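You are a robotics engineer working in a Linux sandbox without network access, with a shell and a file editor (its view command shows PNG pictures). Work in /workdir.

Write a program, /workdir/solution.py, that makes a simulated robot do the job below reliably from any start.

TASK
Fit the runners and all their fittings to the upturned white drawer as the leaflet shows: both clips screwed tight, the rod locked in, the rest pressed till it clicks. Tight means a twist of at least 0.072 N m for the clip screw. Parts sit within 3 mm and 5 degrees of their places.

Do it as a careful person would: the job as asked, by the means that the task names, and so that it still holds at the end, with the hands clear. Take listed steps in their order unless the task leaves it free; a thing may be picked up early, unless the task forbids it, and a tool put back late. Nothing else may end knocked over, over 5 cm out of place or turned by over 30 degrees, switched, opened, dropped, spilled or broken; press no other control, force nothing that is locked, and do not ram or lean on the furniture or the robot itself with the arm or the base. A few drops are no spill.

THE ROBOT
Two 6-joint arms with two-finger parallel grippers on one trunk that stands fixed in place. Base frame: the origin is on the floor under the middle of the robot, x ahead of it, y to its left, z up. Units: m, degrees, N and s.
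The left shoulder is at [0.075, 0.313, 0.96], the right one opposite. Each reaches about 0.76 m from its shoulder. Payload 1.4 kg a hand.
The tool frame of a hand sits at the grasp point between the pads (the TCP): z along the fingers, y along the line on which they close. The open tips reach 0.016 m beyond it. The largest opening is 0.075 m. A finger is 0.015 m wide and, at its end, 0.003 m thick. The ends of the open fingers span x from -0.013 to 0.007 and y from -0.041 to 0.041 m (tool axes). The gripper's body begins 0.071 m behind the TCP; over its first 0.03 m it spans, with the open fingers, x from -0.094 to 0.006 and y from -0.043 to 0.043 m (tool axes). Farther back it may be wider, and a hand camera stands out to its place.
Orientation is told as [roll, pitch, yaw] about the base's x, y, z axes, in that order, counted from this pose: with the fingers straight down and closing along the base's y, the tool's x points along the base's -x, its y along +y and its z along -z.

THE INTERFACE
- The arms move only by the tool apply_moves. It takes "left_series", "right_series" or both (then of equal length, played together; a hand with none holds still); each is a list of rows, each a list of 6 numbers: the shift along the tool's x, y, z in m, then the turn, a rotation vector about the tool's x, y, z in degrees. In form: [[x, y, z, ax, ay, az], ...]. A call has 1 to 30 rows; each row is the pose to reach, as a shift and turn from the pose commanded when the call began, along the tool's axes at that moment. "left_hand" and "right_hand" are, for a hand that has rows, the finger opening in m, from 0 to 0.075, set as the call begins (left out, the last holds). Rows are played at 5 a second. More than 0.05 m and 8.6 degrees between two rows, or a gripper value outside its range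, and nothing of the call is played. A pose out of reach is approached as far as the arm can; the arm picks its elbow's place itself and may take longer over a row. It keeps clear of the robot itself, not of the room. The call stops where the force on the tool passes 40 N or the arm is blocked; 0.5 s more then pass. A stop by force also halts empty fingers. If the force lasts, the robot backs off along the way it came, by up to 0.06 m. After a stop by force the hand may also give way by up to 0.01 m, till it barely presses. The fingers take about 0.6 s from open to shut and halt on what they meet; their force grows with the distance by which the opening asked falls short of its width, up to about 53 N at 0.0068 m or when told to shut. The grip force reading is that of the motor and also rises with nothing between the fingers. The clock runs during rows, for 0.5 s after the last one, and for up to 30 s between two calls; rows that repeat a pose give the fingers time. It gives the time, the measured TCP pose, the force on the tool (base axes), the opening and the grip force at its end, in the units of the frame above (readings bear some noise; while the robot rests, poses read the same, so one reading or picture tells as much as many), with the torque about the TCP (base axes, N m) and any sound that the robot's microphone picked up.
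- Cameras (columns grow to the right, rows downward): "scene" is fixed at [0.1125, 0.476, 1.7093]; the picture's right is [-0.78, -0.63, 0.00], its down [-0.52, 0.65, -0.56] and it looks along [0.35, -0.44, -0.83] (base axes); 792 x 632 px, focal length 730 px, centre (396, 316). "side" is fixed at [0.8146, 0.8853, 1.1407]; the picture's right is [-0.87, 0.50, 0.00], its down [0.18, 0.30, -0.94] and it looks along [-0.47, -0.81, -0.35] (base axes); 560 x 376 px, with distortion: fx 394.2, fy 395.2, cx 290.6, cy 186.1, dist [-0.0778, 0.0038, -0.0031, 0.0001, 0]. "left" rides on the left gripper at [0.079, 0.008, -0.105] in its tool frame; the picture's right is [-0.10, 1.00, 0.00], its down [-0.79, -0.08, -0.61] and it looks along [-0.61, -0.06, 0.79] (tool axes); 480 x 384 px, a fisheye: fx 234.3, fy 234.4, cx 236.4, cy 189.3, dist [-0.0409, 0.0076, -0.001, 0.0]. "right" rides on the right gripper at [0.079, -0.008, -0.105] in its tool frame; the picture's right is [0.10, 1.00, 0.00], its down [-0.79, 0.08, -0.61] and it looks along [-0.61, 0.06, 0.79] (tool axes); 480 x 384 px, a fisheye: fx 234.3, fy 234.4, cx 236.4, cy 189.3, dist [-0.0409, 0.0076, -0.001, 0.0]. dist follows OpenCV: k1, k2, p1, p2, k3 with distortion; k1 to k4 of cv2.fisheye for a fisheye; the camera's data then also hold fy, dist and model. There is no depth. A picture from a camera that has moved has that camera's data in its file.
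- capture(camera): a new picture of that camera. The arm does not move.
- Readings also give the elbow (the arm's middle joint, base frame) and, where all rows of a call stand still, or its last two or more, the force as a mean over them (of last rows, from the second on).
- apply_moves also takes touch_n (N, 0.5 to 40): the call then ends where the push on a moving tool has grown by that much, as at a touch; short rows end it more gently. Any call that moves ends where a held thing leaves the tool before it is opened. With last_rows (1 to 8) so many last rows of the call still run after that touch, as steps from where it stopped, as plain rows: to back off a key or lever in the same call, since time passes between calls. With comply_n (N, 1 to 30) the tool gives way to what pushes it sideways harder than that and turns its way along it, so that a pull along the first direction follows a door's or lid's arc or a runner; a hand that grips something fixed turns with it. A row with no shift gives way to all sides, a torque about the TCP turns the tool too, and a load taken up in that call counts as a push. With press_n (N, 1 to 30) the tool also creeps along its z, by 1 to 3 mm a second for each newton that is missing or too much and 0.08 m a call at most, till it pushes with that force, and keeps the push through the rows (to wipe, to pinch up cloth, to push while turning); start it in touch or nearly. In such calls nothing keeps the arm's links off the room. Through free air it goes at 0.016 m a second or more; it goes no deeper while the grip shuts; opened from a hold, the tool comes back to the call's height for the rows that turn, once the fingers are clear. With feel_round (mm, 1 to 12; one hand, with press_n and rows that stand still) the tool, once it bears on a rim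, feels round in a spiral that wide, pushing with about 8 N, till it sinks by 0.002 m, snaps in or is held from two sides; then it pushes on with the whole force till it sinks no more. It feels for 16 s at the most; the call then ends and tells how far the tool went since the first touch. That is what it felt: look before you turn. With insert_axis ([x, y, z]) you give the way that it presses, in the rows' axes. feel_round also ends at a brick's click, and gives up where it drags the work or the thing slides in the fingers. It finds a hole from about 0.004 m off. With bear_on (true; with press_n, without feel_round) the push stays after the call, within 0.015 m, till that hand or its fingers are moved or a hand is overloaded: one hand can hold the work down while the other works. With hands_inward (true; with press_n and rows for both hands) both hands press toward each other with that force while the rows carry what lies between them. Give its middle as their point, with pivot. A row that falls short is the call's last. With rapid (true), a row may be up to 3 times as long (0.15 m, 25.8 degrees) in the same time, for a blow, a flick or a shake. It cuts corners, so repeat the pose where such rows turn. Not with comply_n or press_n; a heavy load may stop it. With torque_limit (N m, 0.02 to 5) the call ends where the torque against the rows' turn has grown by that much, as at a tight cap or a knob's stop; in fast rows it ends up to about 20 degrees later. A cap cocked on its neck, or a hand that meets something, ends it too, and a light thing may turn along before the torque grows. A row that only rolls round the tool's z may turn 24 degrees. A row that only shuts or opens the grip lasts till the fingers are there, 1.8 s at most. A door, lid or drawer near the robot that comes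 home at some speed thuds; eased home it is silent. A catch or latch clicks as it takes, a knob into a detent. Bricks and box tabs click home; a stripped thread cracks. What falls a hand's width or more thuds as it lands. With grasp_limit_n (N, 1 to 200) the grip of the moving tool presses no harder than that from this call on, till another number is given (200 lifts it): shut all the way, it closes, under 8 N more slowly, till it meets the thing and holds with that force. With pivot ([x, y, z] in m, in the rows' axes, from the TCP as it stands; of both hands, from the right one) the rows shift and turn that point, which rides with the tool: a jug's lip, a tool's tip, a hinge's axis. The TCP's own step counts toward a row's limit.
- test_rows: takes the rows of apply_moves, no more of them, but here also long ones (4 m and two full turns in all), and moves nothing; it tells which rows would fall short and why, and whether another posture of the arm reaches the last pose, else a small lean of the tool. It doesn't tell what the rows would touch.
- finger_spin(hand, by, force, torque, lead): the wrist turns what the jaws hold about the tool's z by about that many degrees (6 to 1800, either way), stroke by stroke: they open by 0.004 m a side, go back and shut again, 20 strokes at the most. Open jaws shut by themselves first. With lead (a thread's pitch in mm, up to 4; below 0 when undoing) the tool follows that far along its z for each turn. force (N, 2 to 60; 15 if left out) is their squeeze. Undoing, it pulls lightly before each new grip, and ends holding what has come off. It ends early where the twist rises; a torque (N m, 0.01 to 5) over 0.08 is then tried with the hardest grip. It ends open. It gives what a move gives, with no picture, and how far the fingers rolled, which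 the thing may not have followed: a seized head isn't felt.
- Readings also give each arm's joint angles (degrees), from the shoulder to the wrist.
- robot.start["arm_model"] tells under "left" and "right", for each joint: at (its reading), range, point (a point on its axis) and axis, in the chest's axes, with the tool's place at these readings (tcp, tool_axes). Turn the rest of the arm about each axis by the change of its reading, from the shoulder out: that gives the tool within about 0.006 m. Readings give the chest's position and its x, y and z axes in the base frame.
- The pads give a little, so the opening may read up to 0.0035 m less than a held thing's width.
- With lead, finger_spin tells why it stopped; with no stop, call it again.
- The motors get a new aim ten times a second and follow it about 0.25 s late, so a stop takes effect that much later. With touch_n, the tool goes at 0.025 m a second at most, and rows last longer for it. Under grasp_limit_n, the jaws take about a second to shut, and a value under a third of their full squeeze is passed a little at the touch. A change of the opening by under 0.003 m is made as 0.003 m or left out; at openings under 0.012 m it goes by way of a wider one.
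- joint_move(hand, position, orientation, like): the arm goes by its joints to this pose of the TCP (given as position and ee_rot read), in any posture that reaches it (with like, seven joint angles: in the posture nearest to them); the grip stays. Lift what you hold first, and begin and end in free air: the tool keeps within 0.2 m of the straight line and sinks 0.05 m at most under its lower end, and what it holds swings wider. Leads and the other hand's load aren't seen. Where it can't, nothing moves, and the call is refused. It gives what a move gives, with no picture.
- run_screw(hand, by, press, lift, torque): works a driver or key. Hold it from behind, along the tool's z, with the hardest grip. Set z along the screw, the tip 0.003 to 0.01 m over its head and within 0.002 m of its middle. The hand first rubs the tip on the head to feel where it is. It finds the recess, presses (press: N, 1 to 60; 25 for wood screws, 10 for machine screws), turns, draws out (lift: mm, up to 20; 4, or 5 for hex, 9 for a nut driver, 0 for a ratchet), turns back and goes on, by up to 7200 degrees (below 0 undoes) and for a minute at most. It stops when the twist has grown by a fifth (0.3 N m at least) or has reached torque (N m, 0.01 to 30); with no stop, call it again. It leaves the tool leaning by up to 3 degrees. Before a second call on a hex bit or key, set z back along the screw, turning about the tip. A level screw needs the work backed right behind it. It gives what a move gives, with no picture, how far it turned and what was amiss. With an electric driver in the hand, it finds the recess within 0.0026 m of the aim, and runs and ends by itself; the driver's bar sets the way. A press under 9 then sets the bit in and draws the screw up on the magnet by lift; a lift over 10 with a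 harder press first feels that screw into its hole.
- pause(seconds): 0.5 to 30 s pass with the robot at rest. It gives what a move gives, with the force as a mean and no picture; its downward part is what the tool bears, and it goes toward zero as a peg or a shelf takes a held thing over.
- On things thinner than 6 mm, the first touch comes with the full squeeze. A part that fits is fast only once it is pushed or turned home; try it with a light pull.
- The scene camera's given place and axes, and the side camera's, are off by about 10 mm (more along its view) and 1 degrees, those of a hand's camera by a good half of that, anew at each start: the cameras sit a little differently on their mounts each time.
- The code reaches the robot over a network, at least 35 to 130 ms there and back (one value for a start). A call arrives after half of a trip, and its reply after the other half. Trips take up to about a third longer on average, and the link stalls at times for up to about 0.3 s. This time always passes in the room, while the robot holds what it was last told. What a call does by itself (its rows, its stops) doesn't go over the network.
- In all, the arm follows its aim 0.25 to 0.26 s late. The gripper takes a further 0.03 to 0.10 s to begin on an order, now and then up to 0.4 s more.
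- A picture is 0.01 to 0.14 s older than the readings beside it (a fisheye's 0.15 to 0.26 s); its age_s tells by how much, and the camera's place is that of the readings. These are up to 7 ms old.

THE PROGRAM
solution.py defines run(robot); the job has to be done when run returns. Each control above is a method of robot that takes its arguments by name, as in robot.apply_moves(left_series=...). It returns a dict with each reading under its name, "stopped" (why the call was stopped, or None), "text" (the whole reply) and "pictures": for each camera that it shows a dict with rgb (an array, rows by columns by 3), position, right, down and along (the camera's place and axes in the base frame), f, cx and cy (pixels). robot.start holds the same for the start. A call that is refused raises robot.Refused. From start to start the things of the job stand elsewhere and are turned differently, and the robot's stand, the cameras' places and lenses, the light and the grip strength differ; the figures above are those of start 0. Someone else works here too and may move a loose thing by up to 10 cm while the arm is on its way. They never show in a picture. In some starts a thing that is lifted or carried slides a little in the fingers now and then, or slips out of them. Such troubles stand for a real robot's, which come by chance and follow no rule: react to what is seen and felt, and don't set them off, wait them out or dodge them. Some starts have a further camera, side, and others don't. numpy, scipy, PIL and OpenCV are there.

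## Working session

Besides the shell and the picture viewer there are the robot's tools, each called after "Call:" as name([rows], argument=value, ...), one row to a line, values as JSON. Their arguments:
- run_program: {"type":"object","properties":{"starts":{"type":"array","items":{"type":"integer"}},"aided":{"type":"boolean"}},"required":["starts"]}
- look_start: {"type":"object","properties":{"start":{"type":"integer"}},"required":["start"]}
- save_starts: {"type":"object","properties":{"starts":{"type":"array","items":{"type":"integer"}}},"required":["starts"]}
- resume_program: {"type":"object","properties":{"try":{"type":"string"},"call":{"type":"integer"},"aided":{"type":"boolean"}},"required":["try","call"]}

Start 0 reads:
t: 0.0
left_position: [0.2344, 0.493, 0.9938]
left_ee_rot: [0.6, -0.1, 0.7]
left_ft_force: [0.1, -0.2, -0.5]
left_moment: [0.02, 0.03, 0.0]
left_grip_width: 0.0749
left_grasp_force: 0.0
left_joint angles: [-41.3, 3.9, 0.0, 97.4, 78.3, 90.4, -40.6]
left_elbow: [0.0889, 0.3251, 1.223]
right_position: [0.2859, -0.4288, 0.9927]
right_ee_rot: [-0.4, 0.5, -0.5]
right_ft_force: [0.7, -0.2, 0.2]
right_moment: [-0.01, 0.0, -0.04]
right_grip_width: 0.0749
right_grasp_force: 0.0
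right_joint angles: [-25.2, 6.2, 0.0, 95.3, 78.8, 90.6, -24.7]
right_elbow: [0.104, -0.3208, 1.2221]
chest position: [-0.0001, 0.0001, 0.96]
chest axes: [[1.0, 0.0, 0.0], [0.0, 1.0, 0.0], [0.0, 0.0, 1.0]]
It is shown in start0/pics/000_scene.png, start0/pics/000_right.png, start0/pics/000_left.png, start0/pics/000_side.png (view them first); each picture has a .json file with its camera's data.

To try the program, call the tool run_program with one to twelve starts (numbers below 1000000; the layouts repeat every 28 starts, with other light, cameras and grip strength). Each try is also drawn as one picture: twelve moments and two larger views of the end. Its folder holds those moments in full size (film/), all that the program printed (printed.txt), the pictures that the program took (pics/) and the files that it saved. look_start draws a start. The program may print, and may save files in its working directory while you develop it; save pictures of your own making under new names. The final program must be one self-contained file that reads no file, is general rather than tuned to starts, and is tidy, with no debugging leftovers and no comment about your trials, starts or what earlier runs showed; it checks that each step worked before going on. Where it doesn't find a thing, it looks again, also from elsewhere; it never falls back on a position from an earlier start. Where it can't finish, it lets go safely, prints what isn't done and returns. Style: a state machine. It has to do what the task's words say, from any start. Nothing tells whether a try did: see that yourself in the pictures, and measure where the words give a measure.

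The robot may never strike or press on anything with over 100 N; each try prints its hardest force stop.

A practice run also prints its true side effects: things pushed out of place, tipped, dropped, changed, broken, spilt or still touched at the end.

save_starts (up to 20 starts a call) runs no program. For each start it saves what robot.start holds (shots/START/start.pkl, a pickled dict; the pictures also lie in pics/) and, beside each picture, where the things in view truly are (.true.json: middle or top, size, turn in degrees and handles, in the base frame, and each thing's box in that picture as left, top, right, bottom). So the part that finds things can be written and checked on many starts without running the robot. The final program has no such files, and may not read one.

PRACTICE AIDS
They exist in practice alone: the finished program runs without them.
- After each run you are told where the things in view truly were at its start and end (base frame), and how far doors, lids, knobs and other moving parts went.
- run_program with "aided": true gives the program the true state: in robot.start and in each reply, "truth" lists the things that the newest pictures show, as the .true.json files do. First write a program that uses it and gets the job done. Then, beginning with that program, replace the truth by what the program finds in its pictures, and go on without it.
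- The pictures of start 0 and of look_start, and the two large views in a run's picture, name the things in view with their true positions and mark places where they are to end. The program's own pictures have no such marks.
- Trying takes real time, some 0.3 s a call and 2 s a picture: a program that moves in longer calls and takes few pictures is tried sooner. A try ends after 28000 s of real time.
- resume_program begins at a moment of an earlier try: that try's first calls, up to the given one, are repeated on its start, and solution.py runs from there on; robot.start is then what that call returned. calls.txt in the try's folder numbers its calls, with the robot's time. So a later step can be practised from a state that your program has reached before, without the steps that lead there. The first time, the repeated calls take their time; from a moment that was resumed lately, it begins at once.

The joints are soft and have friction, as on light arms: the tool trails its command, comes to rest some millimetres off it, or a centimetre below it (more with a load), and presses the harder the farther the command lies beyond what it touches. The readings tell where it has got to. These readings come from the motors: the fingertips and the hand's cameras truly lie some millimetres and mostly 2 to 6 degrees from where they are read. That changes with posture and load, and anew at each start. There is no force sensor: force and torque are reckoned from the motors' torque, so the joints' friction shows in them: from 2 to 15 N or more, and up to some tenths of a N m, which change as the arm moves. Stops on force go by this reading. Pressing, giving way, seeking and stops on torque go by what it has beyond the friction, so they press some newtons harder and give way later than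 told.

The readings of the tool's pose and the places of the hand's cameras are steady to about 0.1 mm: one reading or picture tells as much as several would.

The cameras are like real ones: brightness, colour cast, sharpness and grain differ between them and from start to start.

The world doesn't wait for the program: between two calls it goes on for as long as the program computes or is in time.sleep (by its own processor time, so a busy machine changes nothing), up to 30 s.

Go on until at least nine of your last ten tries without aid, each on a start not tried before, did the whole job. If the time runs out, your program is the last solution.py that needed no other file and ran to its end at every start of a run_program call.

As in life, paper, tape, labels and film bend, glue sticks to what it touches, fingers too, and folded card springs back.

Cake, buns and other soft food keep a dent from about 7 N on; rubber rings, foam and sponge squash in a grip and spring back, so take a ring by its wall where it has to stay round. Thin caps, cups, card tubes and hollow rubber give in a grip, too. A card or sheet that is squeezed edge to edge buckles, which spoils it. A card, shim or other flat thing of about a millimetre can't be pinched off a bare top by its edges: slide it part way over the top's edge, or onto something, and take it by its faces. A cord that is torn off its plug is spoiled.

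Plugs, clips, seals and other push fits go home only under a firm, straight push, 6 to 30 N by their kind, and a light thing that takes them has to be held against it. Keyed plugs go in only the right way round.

```bash
cd /workdir; ls -laR . | head -50; nproc; free -g; python3 --version; pip list 2>/dev/null
```

```text
.:
total 16
drwxr-xr-x  4 agent agent 4096 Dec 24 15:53 .
drwxr-xr-x 22 root  root  4096 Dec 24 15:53 ..
drwxr-xr-x  2 agent agent 4096 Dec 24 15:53 pics
drwxr-xr-x  3 agent agent 4096 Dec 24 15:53 start0

./pics:
total 8
drwxr-xr-x 2 agent agent 4096 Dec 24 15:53 .
drwxr-xr-x 4 agent agent 4096 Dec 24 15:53 ..

./start0:
total 12
drwxr-xr-x 3 agent agent 4096 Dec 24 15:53 .
drwxr-xr-x 4 agent agent 4096 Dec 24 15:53 ..
drwxr-xr-x 2 agent agent 4096 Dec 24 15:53 pics

./start0/pics:
total 1672
drwxr-xr-x 2 agent agent   4096 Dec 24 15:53 .
drwxr-xr-x 3 agent agent   4096 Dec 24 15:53 ..
-rw-r--r-- 1 agent agent    272 Jan  1  1970 000_left.json
-rw-r--r-- 1 agent agent 247648 Jan  1  1970 000_left.png
-rw-r--r-- 1 agent agent    270 Jan  1  1970 000_right.json
-rw-r--r-- 1 agent agent 250429 Jan  1  1970 000_right.png
-rw-r--r-- 1 agent agent    196 Jan  1  1970 000_scene.json
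-rw-r--r-- 1 agent agent 862175 Jan  1  1970 000_scene.png
-rw-r--r-- 1 agent agent    277 Jan  1  1970 000_side.json
-rw-r--r-- 1 agent agent 317950 Jan  1  1970 000_side.png
2
               total        used        free      shared  buff/cache   available
Mem:               3           0           3           0           0           3
Swap:              0           0           0
Python 3.13.15
```

View /workdir/start0/pics/000_scene.png

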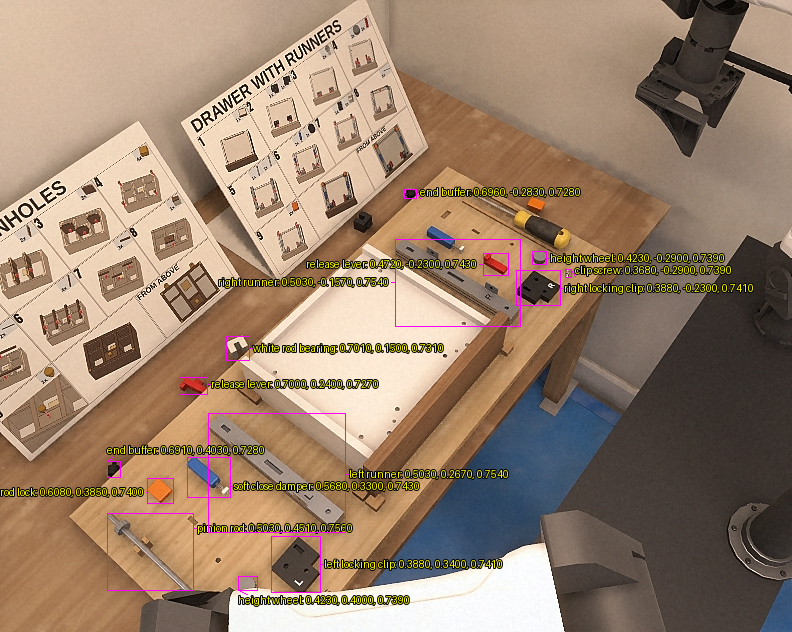

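View /workdir/start0/pics/000_right.png

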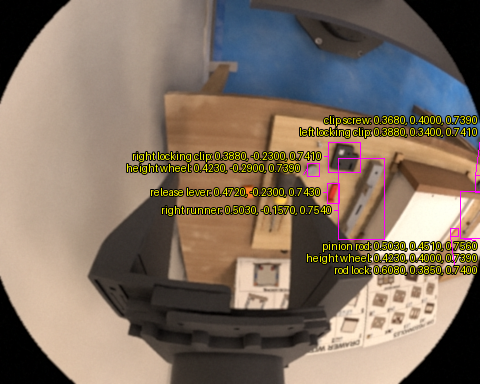

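View /workdir/start0/pics/000_left.png

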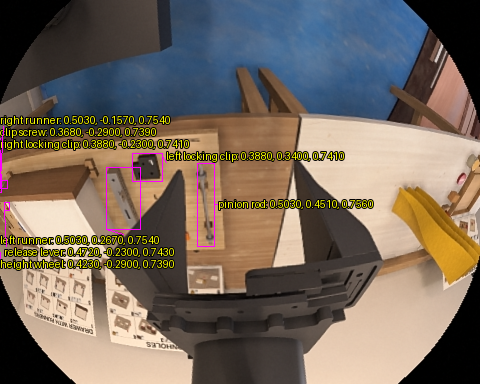

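View /workdir/start0/pics/000_side.png

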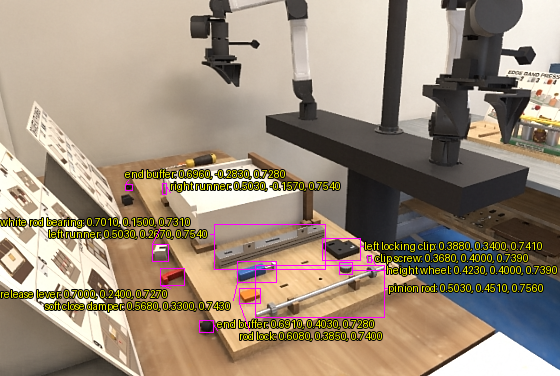

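Call:
save_starts(starts=[0,1,2,3,4,5,6,7,8,9,10,11,12,13,14,15,16,17,18,19])

```text
shots/0: start.pkl, pics/000_scene.true.json, pics/000_right.true.json, pics/000_left.true.json, pics/000_side.true.json
shots/1: start.pkl, pics/000_scene.true.json, pics/000_right.true.json, pics/000_left.true.json, pics/000_side.true.json
shots/2: start.pkl, pics/000_scene.true.json, pics/000_right.true.json, pics/000_left.true.json, pics/000_side.true.json
shots/3: start.pkl, pics/000_scene.true.json, pics/000_right.true.json, pics/000_left.true.json, pics/000_side.true.json
shots/4: start.pkl, pics/000_scene.true.json, pics/000_right.true.json, pics/000_left.true.json, pics/000_side.true.json
shots/5: start.pkl, pics/000_scene.true.json, pics/000_right.true.json, pics/000_left.true.json, pics/000_side.true.json
shots/6: start.pkl, pics/000_scene.true.json, pics/000_right.true.json, pics/000_left.true.json, pics/000_side.true.json
shots/7: start.pkl, pics/000_scene.true.json, pics/000_right.true.json, pics/000_left.true.json, pics/000_side.true.json
shots/8: start.pkl, pics/000_scene.true.json, pics/000_right.true.json, pics/000_left.true.json, pics/000_side.true.json
shots/9: start.pkl, pics/000_scene.true.json, pics/000_right.true.json, pics/000_left.true.json, pics/000_side.true.json
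shots/10: start.pkl, pics/000_scene.true.json, pics/000_right.true.json, pics/000_left.true.json, pics/000_side.true.json
shots/11: start.pkl, pics/000_scene.true.json, pics/000_right.true.json, pics/000_left.true.json, pics/000_side.true.json
shots/12: start.pkl, pics/000_scene.true.json, pics/000_right.true.json, pics/000_left.true.json, pics/000_side.true.json
shots/13: start.pkl, pics/000_scene.true.json, pics/000_right.true.json, pics/000_left.true.json, pics/000_side.true.json
shots/14: start.pkl, pics/000_scene.true.json, pics/000_right.true.json, pics/000_left.true.json, pics/000_side.true.json
shots/15: start.pkl, pics/000_scene.true.json, pics/000_right.true.json, pics/000_left.true.json, pics/000_side.true.json
shots/16: start.pkl, pics/000_scene.true.json, pics/000_right.true.json, pics/000_left.true.json, pics/000_side.true.json
shots/17: start.pkl, pics/000_scene.true.json, pics/000_right.true.json, pics/000_left.true.json, pics/000_side.true.json
shots/18: start.pkl, pics/000_scene.true.json, pics/000_right.true.json, pics/000_left.true.json, pics/000_side.true.json
shots/19: start.pkl, pics/000_scene.true.json, pics/000_right.true.json, pics/000_left.true.json, pics/000_side.true.json
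```

Call:
save_starts(starts=[20,21,22,23,24,25,26,27,28,29])

```text
shots/20: start.pkl, pics/000_scene.true.json, pics/000_right.true.json, pics/000_left.true.json, pics/000_side.true.json
shots/21: start.pkl, pics/000_scene.true.json, pics/000_right.true.json, pics/000_left.true.json, pics/000_side.true.json
shots/22: start.pkl, pics/000_scene.true.json, pics/000_right.true.json, pics/000_left.true.json, pics/000_side.true.json
shots/23: start.pkl, pics/000_scene.true.json, pics/000_right.true.json, pics/000_left.true.json, pics/000_side.true.json
shots/24: start.pkl, pics/000_scene.true.json, pics/000_right.true.json, pics/000_left.true.json, pics/000_side.true.json
shots/25: start.pkl, pics/000_scene.true.json, pics/000_right.true.json, pics/000_left.true.json, pics/000_side.true.json
shots/26: start.pkl, pics/000_scene.true.json, pics/000_right.true.json, pics/000_left.true.json, pics/000_side.true.json
shots/27: start.pkl, pics/000_scene.true.json, pics/000_right.true.json, pics/000_left.true.json, pics/000_side.true.json
shots/28: start.pkl, pics/000_scene.true.json, pics/000_right.true.json, pics/000_left.true.json, pics/000_side.true.json
shots/29: start.pkl, pics/000_scene.true.json, pics/000_right.true.json, pics/000_left.true.json, pics/000_side.true.json
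```

```bash
cd /workdir; ls -R shots/0; cat shots/0/pics/*.true.json | head -c 9000; python3 -c "
import numpy, scipy, cv2, PIL
print(numpy.__version__, scipy.__version__, cv2.__version__, PIL.__version__)"; python3 -c "import matplotlib"; python3 -c "import torch"; which gcc g++
```

```text
shots/0:
pics
start.pkl

shots/0/pics:
000_left.json
000_left.png
000_left.true.json
000_right.json
000_right.png
000_right.true.json
000_scene.json
000_scene.png
000_scene.true.json
000_side.json
000_side.png
000_side.true.json
{"time_s": 0.0, "things": [{"name": "left locking clip", "centre": [0.388, 0.34, 0.741], "size": [0.052, 0.052, 0.018], "yaw": -90.0, "tilt": 0, "foot_top_z": [0.732, 0.75], "box": [132, 153, 162, 181]}, {"name": "right locking clip", "centre": [0.388, -0.23, 0.741], "size": [0.052, 0.052, 0.018], "yaw": -90.0, "tilt": 0, "foot_top_z": [0.732, 0.75], "box": [-14, 174, 1, 192]}, {"name": "pinion rod", "centre": [0.503, 0.451, 0.756], "size": [0.248, 0.02, 0.02], "yaw": 0.0, "tilt": 9, "foot_top_z": [0.744, 0.767], "box": [197, 163, 214, 246]}, {"name": "clip screw", "centre": [0.368, 0.4, 0.739], "size": [0.009, 0.009, 0.022], "yaw": -90.0, "tilt": 0, "foot_top_z": [0.728, 0.75]}, {"name": "release lever", "centre": [0.7, 0.24, 0.727], "size": [0.014, 0.042, 0.025], "yaw": -86.0, "tilt": 90, "foot_top_z": [0.72, 0.734]}, {"name": "height wheel", "centre": [0.423, 0.4, 0.739], "size": [0.022, 0.022, 0.017], "yaw": -90.0, "tilt": 0, "foot_top_z": [0.731, 0.748]}, {"name": "left runner", "centre": [0.503, 0.267, 0.754], "size": [0.026, 0.234, 0.044], "yaw": -90.0, "tilt": 0, "foot_top_z": [0.732, 0.776], "box": [106, 167, 140, 229]}, {"name": "end buffer", "centre": [0.691, 0.403, 0.728], "size": [0.016, 0.016, 0.021], "yaw": 44.0, "tilt": 91, "foot_top_z": [0.717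, 0.739]}, {"name": "soft close damper", "centre": [0.568, 0.33, 0.743], "size": [0.016, 0.073, 0.022], "yaw": -90.0, "tilt": 0, "foot_top_z": [0.732, 0.754]}, {"name": "white rod bearing", "centre": [0.701, 0.15, 0.731], "size": [0.022, 0.028, 0.028], "yaw": -22.0, "tilt": 90, "foot_top_z": [0.72, 0.742]}, {"name": "rod lock", "centre": [0.608, 0.385, 0.74], "size": [0.022, 0.028, 0.014], "yaw": -90.0, "tilt": 0, "foot_top_z": [0.733, 0.747]}, {"name": "clip screw", "centre": [0.368, -0.29, 0.739], "size": [0.009, 0.009, 0.022], "yaw": -90.0, "tilt": 0, "foot_top_z": [0.728, 0.75], "box": [-17, 178, -14, 182]}, {"name": "release lever", "centre": [0.472, -0.23, 0.743], "size": [0.014, 0.042, 0.025], "yaw": -90.0, "tilt": 0, "foot_top_z": [0.731, 0.756], "box": [4, 202, 9, 210]}, {"name": "height wheel", "centre": [0.423, -0.29, 0.739], "size": [0.022, 0.022, 0.017], "yaw": -90.0, "tilt": 0, "foot_top_z": [0.731, 0.748], "box": [-11, 189, -5, 196]}, {"name": "right runner", "centre": [0.503, -0.157, 0.754], "size": [0.026, 0.234, 0.044], "yaw": -90.0, "tilt": 0, "foot_top_z": [0.732, 0.776], "box": [0, 180, 7, 188]}, {"name": "end buffer", "centre": [0.696, -0.283, 0.728], "size": [0.016, 0.016, 0.021], "yaw": -33.0, "tilt": 91, "foot_top_z": [0.72, 0.736]}]}{"time_s": 0.0, "things": [{"name": "left locking clip", "centre": [0.388, 0.34, 0.741], "size": [0.052, 0.052, 0.018], "yaw": -90.0, "tilt": 0, "foot_top_z": [0.732, 0.75], "box": [475, 175, 488, 192]}, {"name": "right locking clip", "centre": [0.388, -0.23, 0.741], "size": [0.052, 0.052, 0.018], "yaw": -90.0, "tilt": 0, "foot_top_z": [0.732, 0.75], "box": [328, 142, 360, 172]}, {"name": "pinion rod", "centre": [0.503, 0.451, 0.756], "size": [0.248, 0.02, 0.02], "yaw": 0.0, "tilt": 9, "foot_top_z": [0.744, 0.767], "box":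 [460, 191, 491, 238]}, {"name": "clip screw", "centre": [0.368, 0.4, 0.739], "size": [0.009, 0.009, 0.022], "yaw": -90.0, "tilt": 0, "foot_top_z": [0.728, 0.75], "box": [488, 179, 491, 183]}, {"name": "release lever", "centre": [0.7, 0.24, 0.727], "size": [0.014, 0.042, 0.025], "yaw": -86.0, "tilt": 90, "foot_top_z": [0.72, 0.734]}, {"name": "height wheel", "centre": [0.423, 0.4, 0.739], "size": [0.022, 0.022, 0.017], "yaw": -90.0, "tilt": 0, "foot_top_z": [0.731, 0.748], "box": [481, 190, 484, 197]}, {"name": "left runner", "centre": [0.503, 0.267, 0.754], "size": [0.026, 0.234, 0.044], "yaw": -90.0, "tilt": 0, "foot_top_z": [0.732, 0.776]}, {"name": "end buffer", "centre": [0.691, 0.403, 0.728], "size": [0.016, 0.016, 0.021], "yaw": 44.0, "tilt": 91, "foot_top_z": [0.717, 0.739]}, {"name": "soft close damper", "centre": [0.568, 0.33, 0.743], "size": [0.016, 0.073, 0.022], "yaw": -90.0, "tilt": 0, "foot_top_z": [0.732, 0.754]}, {"name": "white rod bearing", "centre": [0.701, 0.15, 0.731], "size": [0.022, 0.028, 0.028], "yaw": -22.0, "tilt": 90, "foot_top_z": [0.72, 0.742]}, {"name": "rod lock", "centre": [0.608, 0.385, 0.74], "size": [0.022, 0.028, 0.014], "yaw": -90.0, "tilt": 0, "foot_top_z": [0.733, 0.747], "box": [450, 228, 458, 236]}, {"name": "clip screw", "centre": [0.368, -0.29, 0.739], "size": [0.009, 0.009, 0.022], "yaw": -90.0, "tilt": 0, "foot_top_z": [0.728, 0.75]}, {"name": "release lever", "centre": [0.472, -0.23, 0.743], "size": [0.014, 0.042, 0.025], "yaw": -90.0, "tilt": 0, "foot_top_z": [0.731, 0.756], "box": [327, 183, 339, 203]}, {"name": "height wheel", "centre": [0.423, -0.29, 0.739], "size": [0.022, 0.022, 0.017], "yaw": -90.0, "tilt": 0, "foot_top_z": [0.731, 0.748], "box": [307, 163, 319, 176]}, {"name": "right runner", "centre": [0.503, -0.157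, 0.754], "size": [0.026, 0.234, 0.044], "yaw": -90.0, "tilt": 0, "foot_top_z": [0.732, 0.776], "box": [338, 158, 384, 239]}, {"name": "end buffer", "centre": [0.696, -0.283, 0.728], "size": [0.016, 0.016, 0.021], "yaw": -33.0, "tilt": 91, "foot_top_z": [0.72, 0.736]}]}{"time_s": 0.0, "things": [{"name": "left locking clip", "centre": [0.388, 0.34, 0.741], "size": [0.052, 0.052, 0.018], "yaw": -90.0, "tilt": 0, "foot_top_z": [0.732, 0.75], "box": [271, 536, 320, 592]}, {"name": "right locking clip", "centre": [0.388, -0.23, 0.741], "size": [0.052, 0.052, 0.018], "yaw": -90.0, "tilt": 0, "foot_top_z": [0.732, 0.75], "box": [516, 270, 560, 305]}, {"name": "pinion rod", "centre": [0.503, 0.451, 0.756], "size": [0.248, 0.02, 0.02], "yaw": 0.0, "tilt": 9, "foot_top_z": [0.744, 0.767], "box": [107, 513, 193, 590]}, {"name": "clip screw", "centre": [0.368, 0.4, 0.739], "size": [0.009, 0.009, 0.022], "yaw": -90.0, "tilt": 0, "foot_top_z": [0.728, 0.75]}, {"name": "release lever", "centre": [0.7, 0.24, 0.727], "size": [0.014, 0.042, 0.025], "yaw": -86.0, "tilt": 90, "foot_top_z": [0.72, 0.734], "box": [179, 377, 207, 394]}, {"name": "height wheel", "centre": [0.423, 0.4, 0.739], "size": [0.022, 0.022, 0.017], "yaw": -90.0, "tilt": 0, "foot_top_z": [0.731, 0.748], "box": [238, 576, 257, 590]}, {"name": "left runner", "centre": [0.503, 0.267, 0.754], "size": [0.026, 0.234, 0.044], "yaw": -90.0, "tilt": 0, "foot_top_z": [0.732, 0.776], "box": [208, 413, 345, 532]}, {"name": "end buffer", "centre": [0.691, 0.403, 0.728], "size": [0.016, 0.016, 0.021], "yaw": 44.0, "tilt": 91, "foot_top_z": [0.717, 0.739], "box": [107, 461, 120, 477]}, {"name": "soft close damper", "centre": [0.568, 0.33, 0.743], "size": [0.016, 0.073, 0.022], "yaw": -90.0, "tilt": 0, "foot_top_z": [0.732, 0.754], "box":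 [187, 457, 230, 497]}, {"name": "white rod bearing", "centre": [0.701, 0.15, 0.731], "size": [0.022, 0.028, 0.028], "yaw": -22.0, "tilt": 90, "foot_top_z": [0.72, 0.742], "box": [226, 336, 249, 360]}, {"name": "rod lock", "centre": [0.608, 0.385, 0.74], "size": [0.022, 0.028, 0.014], "yaw": -90.0, "tilt": 0, "foot_top_z": [0.733, 0.747], "box": [147, 478, 173, 503]}, {"name": "clip screw", "centre": [0.368, -0.29, 0.739], "size": [0.009, 0.009, 0.022], "yaw": -90.0, "tilt": 0, "foot_top_z": [0.728, 0.75], "box": [565, 269, 571, 277]}, {"name": "release lever", "centre": [0.472, -0.23, 0.743], "size": [0.014, 0.042, 0.025], "yaw": -90.0, "tilt": 0, "foot_top_z": [0.731, 0.756], "box": [483, 253, 508, 275]}, {"name": "height wheel", "centre": [0.423, -0.29, 0.739], "size": [0.022, 0.022, 0.017], "yaw": -90.0, "tilt": 0, "foot_top_z": [0.731, 0.748], "box": [532, 251, 546, 264]}, {"name": "right runner", "centre": [0.503, -0.157, 0.754], "size": [0.026, 0.234, 0.044], "yaw": -90.0, "tilt": 0, "foot_top_z": [0.732, 0.776], "box": [395, 239, 520, 326]}, {"name": "end buffer", "centre": [0.696, -0.283, 0.728], "size": [0.016, 0.016, 0.021], "yaw": -33.0, "tilt": 91, "foot_top_z": [0.72, 0.736], "box": [404, 189, 416, 198]}]}{"time_s": 0.0, "things": [{"name": "left locking clip", "centre": [0.388, 0.34, 0.741], "size": [0.052, 0.052, 0.018], "yaw": -90.0, "tilt": 0, "foot_top_z": [0.732, 0.75], "box": [322, 238, 360, 260]}, {"name": "right locking clip", "centre": [0.388, -0.23, 0.741], "size": [0.052, 0.052, 0.018], "yaw": -90.0, "tilt": 0, "foot_top_z": [0.732, 0.75]}, {"name": "pinion rod", "centre": [0.503, 0.451, 0.756], "size": [0.248, 0.02, 0.02], "yaw": 0.0, "tilt": 9, "foot_top_z": [0.744, 0.767], "box": [255, 265, 384, 317]}, {"name": "clip screw", "centre": [0.368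, 0.4, 0.739], "size": [0.009, 0.009, 0.022], "yaw": -90.0, "tilt": 0, "foot_top_z": [0.728, 0.75], "box": [367, 255, 371, 262]}, {"name": "release lever", "centre": [0.7, 0.24, 0.727], "size": [0.014, 0.042, 0.025], "yaw": -86.0, "tilt": 90, "foot_top_z": [0.72, 0.734], "box": [160, 268, 184, 285]}, {"name": "height wheel", "centre": [0.423, 0.4, 0.739], "size": [0.022, 0.022, 0.017], "yaw": -90.0, "tilt": 0, "foot_top_z": [0.731, 0.748], "box": [339, 262, 352, 274]}, {"name": "left runner", "centre": 2.3.5 1.16.1 4.12.0 12.3.0Traceback (most recent call last):
  File "<string>", line 1, in <module>
    import matplotlib
ModuleNotFoundError: No module named 'matplotlib'
Traceback (most recent call last):
  File "<string>", line 1, in <module>
    import torch
ModuleNotFoundError: No module named 'torch'
which: no gcc in (/usr/local/sbin:/usr/local/bin:/usr/sbin:/usr/bin:/sbin:/bin)
which: no g++ in (/usr/local/sbin:/usr/local/bin:/usr/sbin:/usr/bin:/sbin:/bin)
```

```bash
cd /workdir; mkdir -p tools v; cat > tools/a.py <<'E'
import pickle, json, numpy as np, cv2
s=pickle.load(open('shots/0/start.pkl','rb'))
for k,v in s.items():
    if k=='pictures':
        for c,p in v.items(): print(c,{a:(b if a!='rgb' else b.shape) for a,b in p.items()})
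    else: print(k,':',v)
im=cv2.imread('shots/0/pics/000_scene.png')
cv2.imwrite('v/a.png',cv2.resize(im,None,fx=2,fy=2,interpolation=cv2.INTER_CUBIC))
cv2.imwrite('v/b.png',cv2.resize(im[0:290,170:440],None,fx=5,fy=5,interpolation=cv2.INTER_CUBIC))
E
python3 tools/a.py
```

```text
stopped : None
text : t: 0.0
left_position: [0.2344, 0.493, 0.9938]
left_ee_rot: [0.6, -0.1, 0.7]
left_ft_force: [0.1, -0.2, -0.5]
left_moment: [0.02, 0.03, 0.0]
left_grip_width: 0.0749
left_grasp_force: 0.0
left_joint angles: [-41.3, 3.9, 0.0, 97.4, 78.3, 90.4, -40.6]
left_elbow: [0.0889, 0.3251, 1.223]
right_position: [0.2859, -0.4288, 0.9927]
right_ee_rot: [-0.4, 0.5, -0.5]
right_ft_force: [0.7, -0.2, 0.2]
right_moment: [-0.01, 0.0, -0.04]
right_grip_width: 0.0749
right_grasp_force: 0.0
right_joint angles: [-25.2, 6.2, 0.0, 95.3, 78.8, 90.6, -24.7]
right_elbow: [0.104, -0.3208, 1.2221]
chest position: [-0.0001, 0.0001, 0.96]
chest axes: [[1.0, 0.0, 0.0], [0.0, 1.0, 0.0], [0.0, 0.0, 1.0]]
t : 0.0
left_position : [0.2344, 0.493, 0.9938]
left_ee_rot : [0.6, -0.1, 0.7]
left_ft_force : [0.1, -0.2, -0.5]
left_moment : [0.02, 0.03, 0.0]
left_grip_width : 0.0749
left_grasp_force : 0.0
left_joint angles : [-41.3, 3.9, 0.0, 97.4, 78.3, 90.4, -40.6]
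left_elbow : [0.0889, 0.3251, 1.223]
right_position : [0.2859, -0.4288, 0.9927]
right_ee_rot : [-0.4, 0.5, -0.5]
right_ft_force : [0.7, -0.2, 0.2]
right_moment : [-0.01, 0.0, -0.04]
right_grip_width : 0.0749
right_grasp_force : 0.0
right_joint angles : [-25.2, 6.2, 0.0, 95.3, 78.8, 90.6, -24.7]
right_elbow : [0.104, -0.3208, 1.2221]
chest position : [-0.0001, 0.0001, 0.96]
chest axes : [[1.0, 0.0, 0.0], [0.0, 1.0, 0.0], [0.0, 0.0, 1.0]]
scene {'position': array([0.1125, 0.476 , 1.7093]), 'right': array([-0.78  , -0.6257,  0.    ]), 'down': array([-0.5176,  0.6453, -0.5619]), 'along': array([ 0.3516, -0.4383, -0.8272]), 'f': 730.2, 'cx': 396.0, 'cy': 316.0, 'age_s': 0.037, 'rgb': (632, 792, 3)}
right {'position': array([ 0.208 , -0.4351,  1.0983]), 'right': array([-0.0886,  0.996 , -0.008 ]), 'down': array([0.7933, 0.0753, 0.6042]), 'along': array([ 0.6024,  0.0472, -0.7968]), 'f': 234.3, 'cx': 236.4, 'cy': 189.3, 'fy': 234.4, 'dist': array([-0.0409,  0.0076, -0.001 ,  0.    ]), 'model': 'fisheye', 'age_s': 0.172, 'rgb': (384, 480, 3)}
left {'position': array([0.1546, 0.4982, 1.0982]), 'right': array([0.0851, 0.9963, 0.0088]), 'down': array([ 0.7874, -0.0727,  0.6122]), 'along': array([ 0.6106, -0.0451, -0.7907]), 'f': 234.3, 'cx': 236.4, 'cy': 189.3, 'fy': 234.4, 'dist': array([-0.0409,  0.0076, -0.001 ,  0.    ]), 'model': 'fisheye', 'age_s': 0.163, 'rgb': (384, 480, 3)}
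side {'position': array([0.8146, 0.8853, 1.1407]), 'right': array([-0.8667,  0.4989,  0.    ]), 'down': array([ 0.1753,  0.3045, -0.9362]), 'along': array([-0.4671, -0.8114, -0.3514]), 'f': 394.2, 'cx': 290.6, 'cy': 186.1, 'fy': 395.2, 'dist': array([-0.0778,  0.0038, -0.0031,  0.0001,  0.    ]), 'model': 'radial', 'age_s': 0.044, 'rgb': (376, 560, 3)}
arm_model : {'left': {'at': [-41.31, 3.92, 0.0, 97.39, 78.26, 90.38, -40.59], 'range': [[-148.0, 173.0], [-88.0, 118.0], [0.0, 0.0], [2.0, 175.0], [-88.0, 88.0], [2.0, 178.0], [-118.0, 118.0]], 'point': [[0.06, 0.3, -0.0409], [0.075, 0.3132, 0.0], [0.075, 0.3132, 0.0], [0.0886, 0.3251, 0.2634], [0.2779, 0.4915, 0.2741], [0.308, 0.5179, 0.2004], [0.2783, 0.4922, 0.1648]], 'axis': [[0.0, 0.0, -1.0], [-0.6601, 0.7511, 0.0], [0.0, 0.0, 0.0], [-0.6601, 0.7511, 0.0], [-0.6601, 0.7511, 0.0], [0.7511, 0.6601, 0.0074], [-0.0012, -0.0098, 1.0]], 'slides': [False, False, False, False, False, False, False], 'tcp': [0.2345, 0.4929, 0.0338], 'tool_axes': [[-0.9999, -0.0126, -0.0014], [-0.0126, 0.9999, 0.0098], [0.0012, 0.0098, -1.0]]}, 'right': {'at': [-25.24, 6.19, 0.0, 95.3, 78.77, 90.61, -24.74], 'range': [[-148.0, 173.0], [-88.0, 118.0], [0.0, 0.0], [2.0, 175.0], [-88.0, 88.0], [2.0, 178.0], [-118.0, 118.0]], 'point': [[0.06, -0.3, -0.0409], [0.0781, -0.3085, 0.0], [0.0781, -0.3085, 0.0], [0.1038, -0.3206, 0.2625], [0.3318, -0.4281, 0.2725], [0.3672, -0.4449, 0.1983], [0.3312, -0.4283, 0.1632]], 'axis': [[0.0, 0.0, 1.0], [0.4264, 0.9045, 0.0], [0.0, 0.0, 0.0], [0.4264, 0.9045, 0.0], [0.4264, 0.9045, 0.0], [-0.9045, 0.4264, 0.0044], [-0.0086, -0.0077, -0.9999]], 'slides': [False, False, False, False, False, False, False], 'tcp': [0.2861, -0.4289, 0.0325], 'tool_axes': [[-0.9999, 0.0087, 0.0085], [0.0086, 0.9999, -0.0078], [-0.0086, -0.0077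, -0.9999]]}}
```

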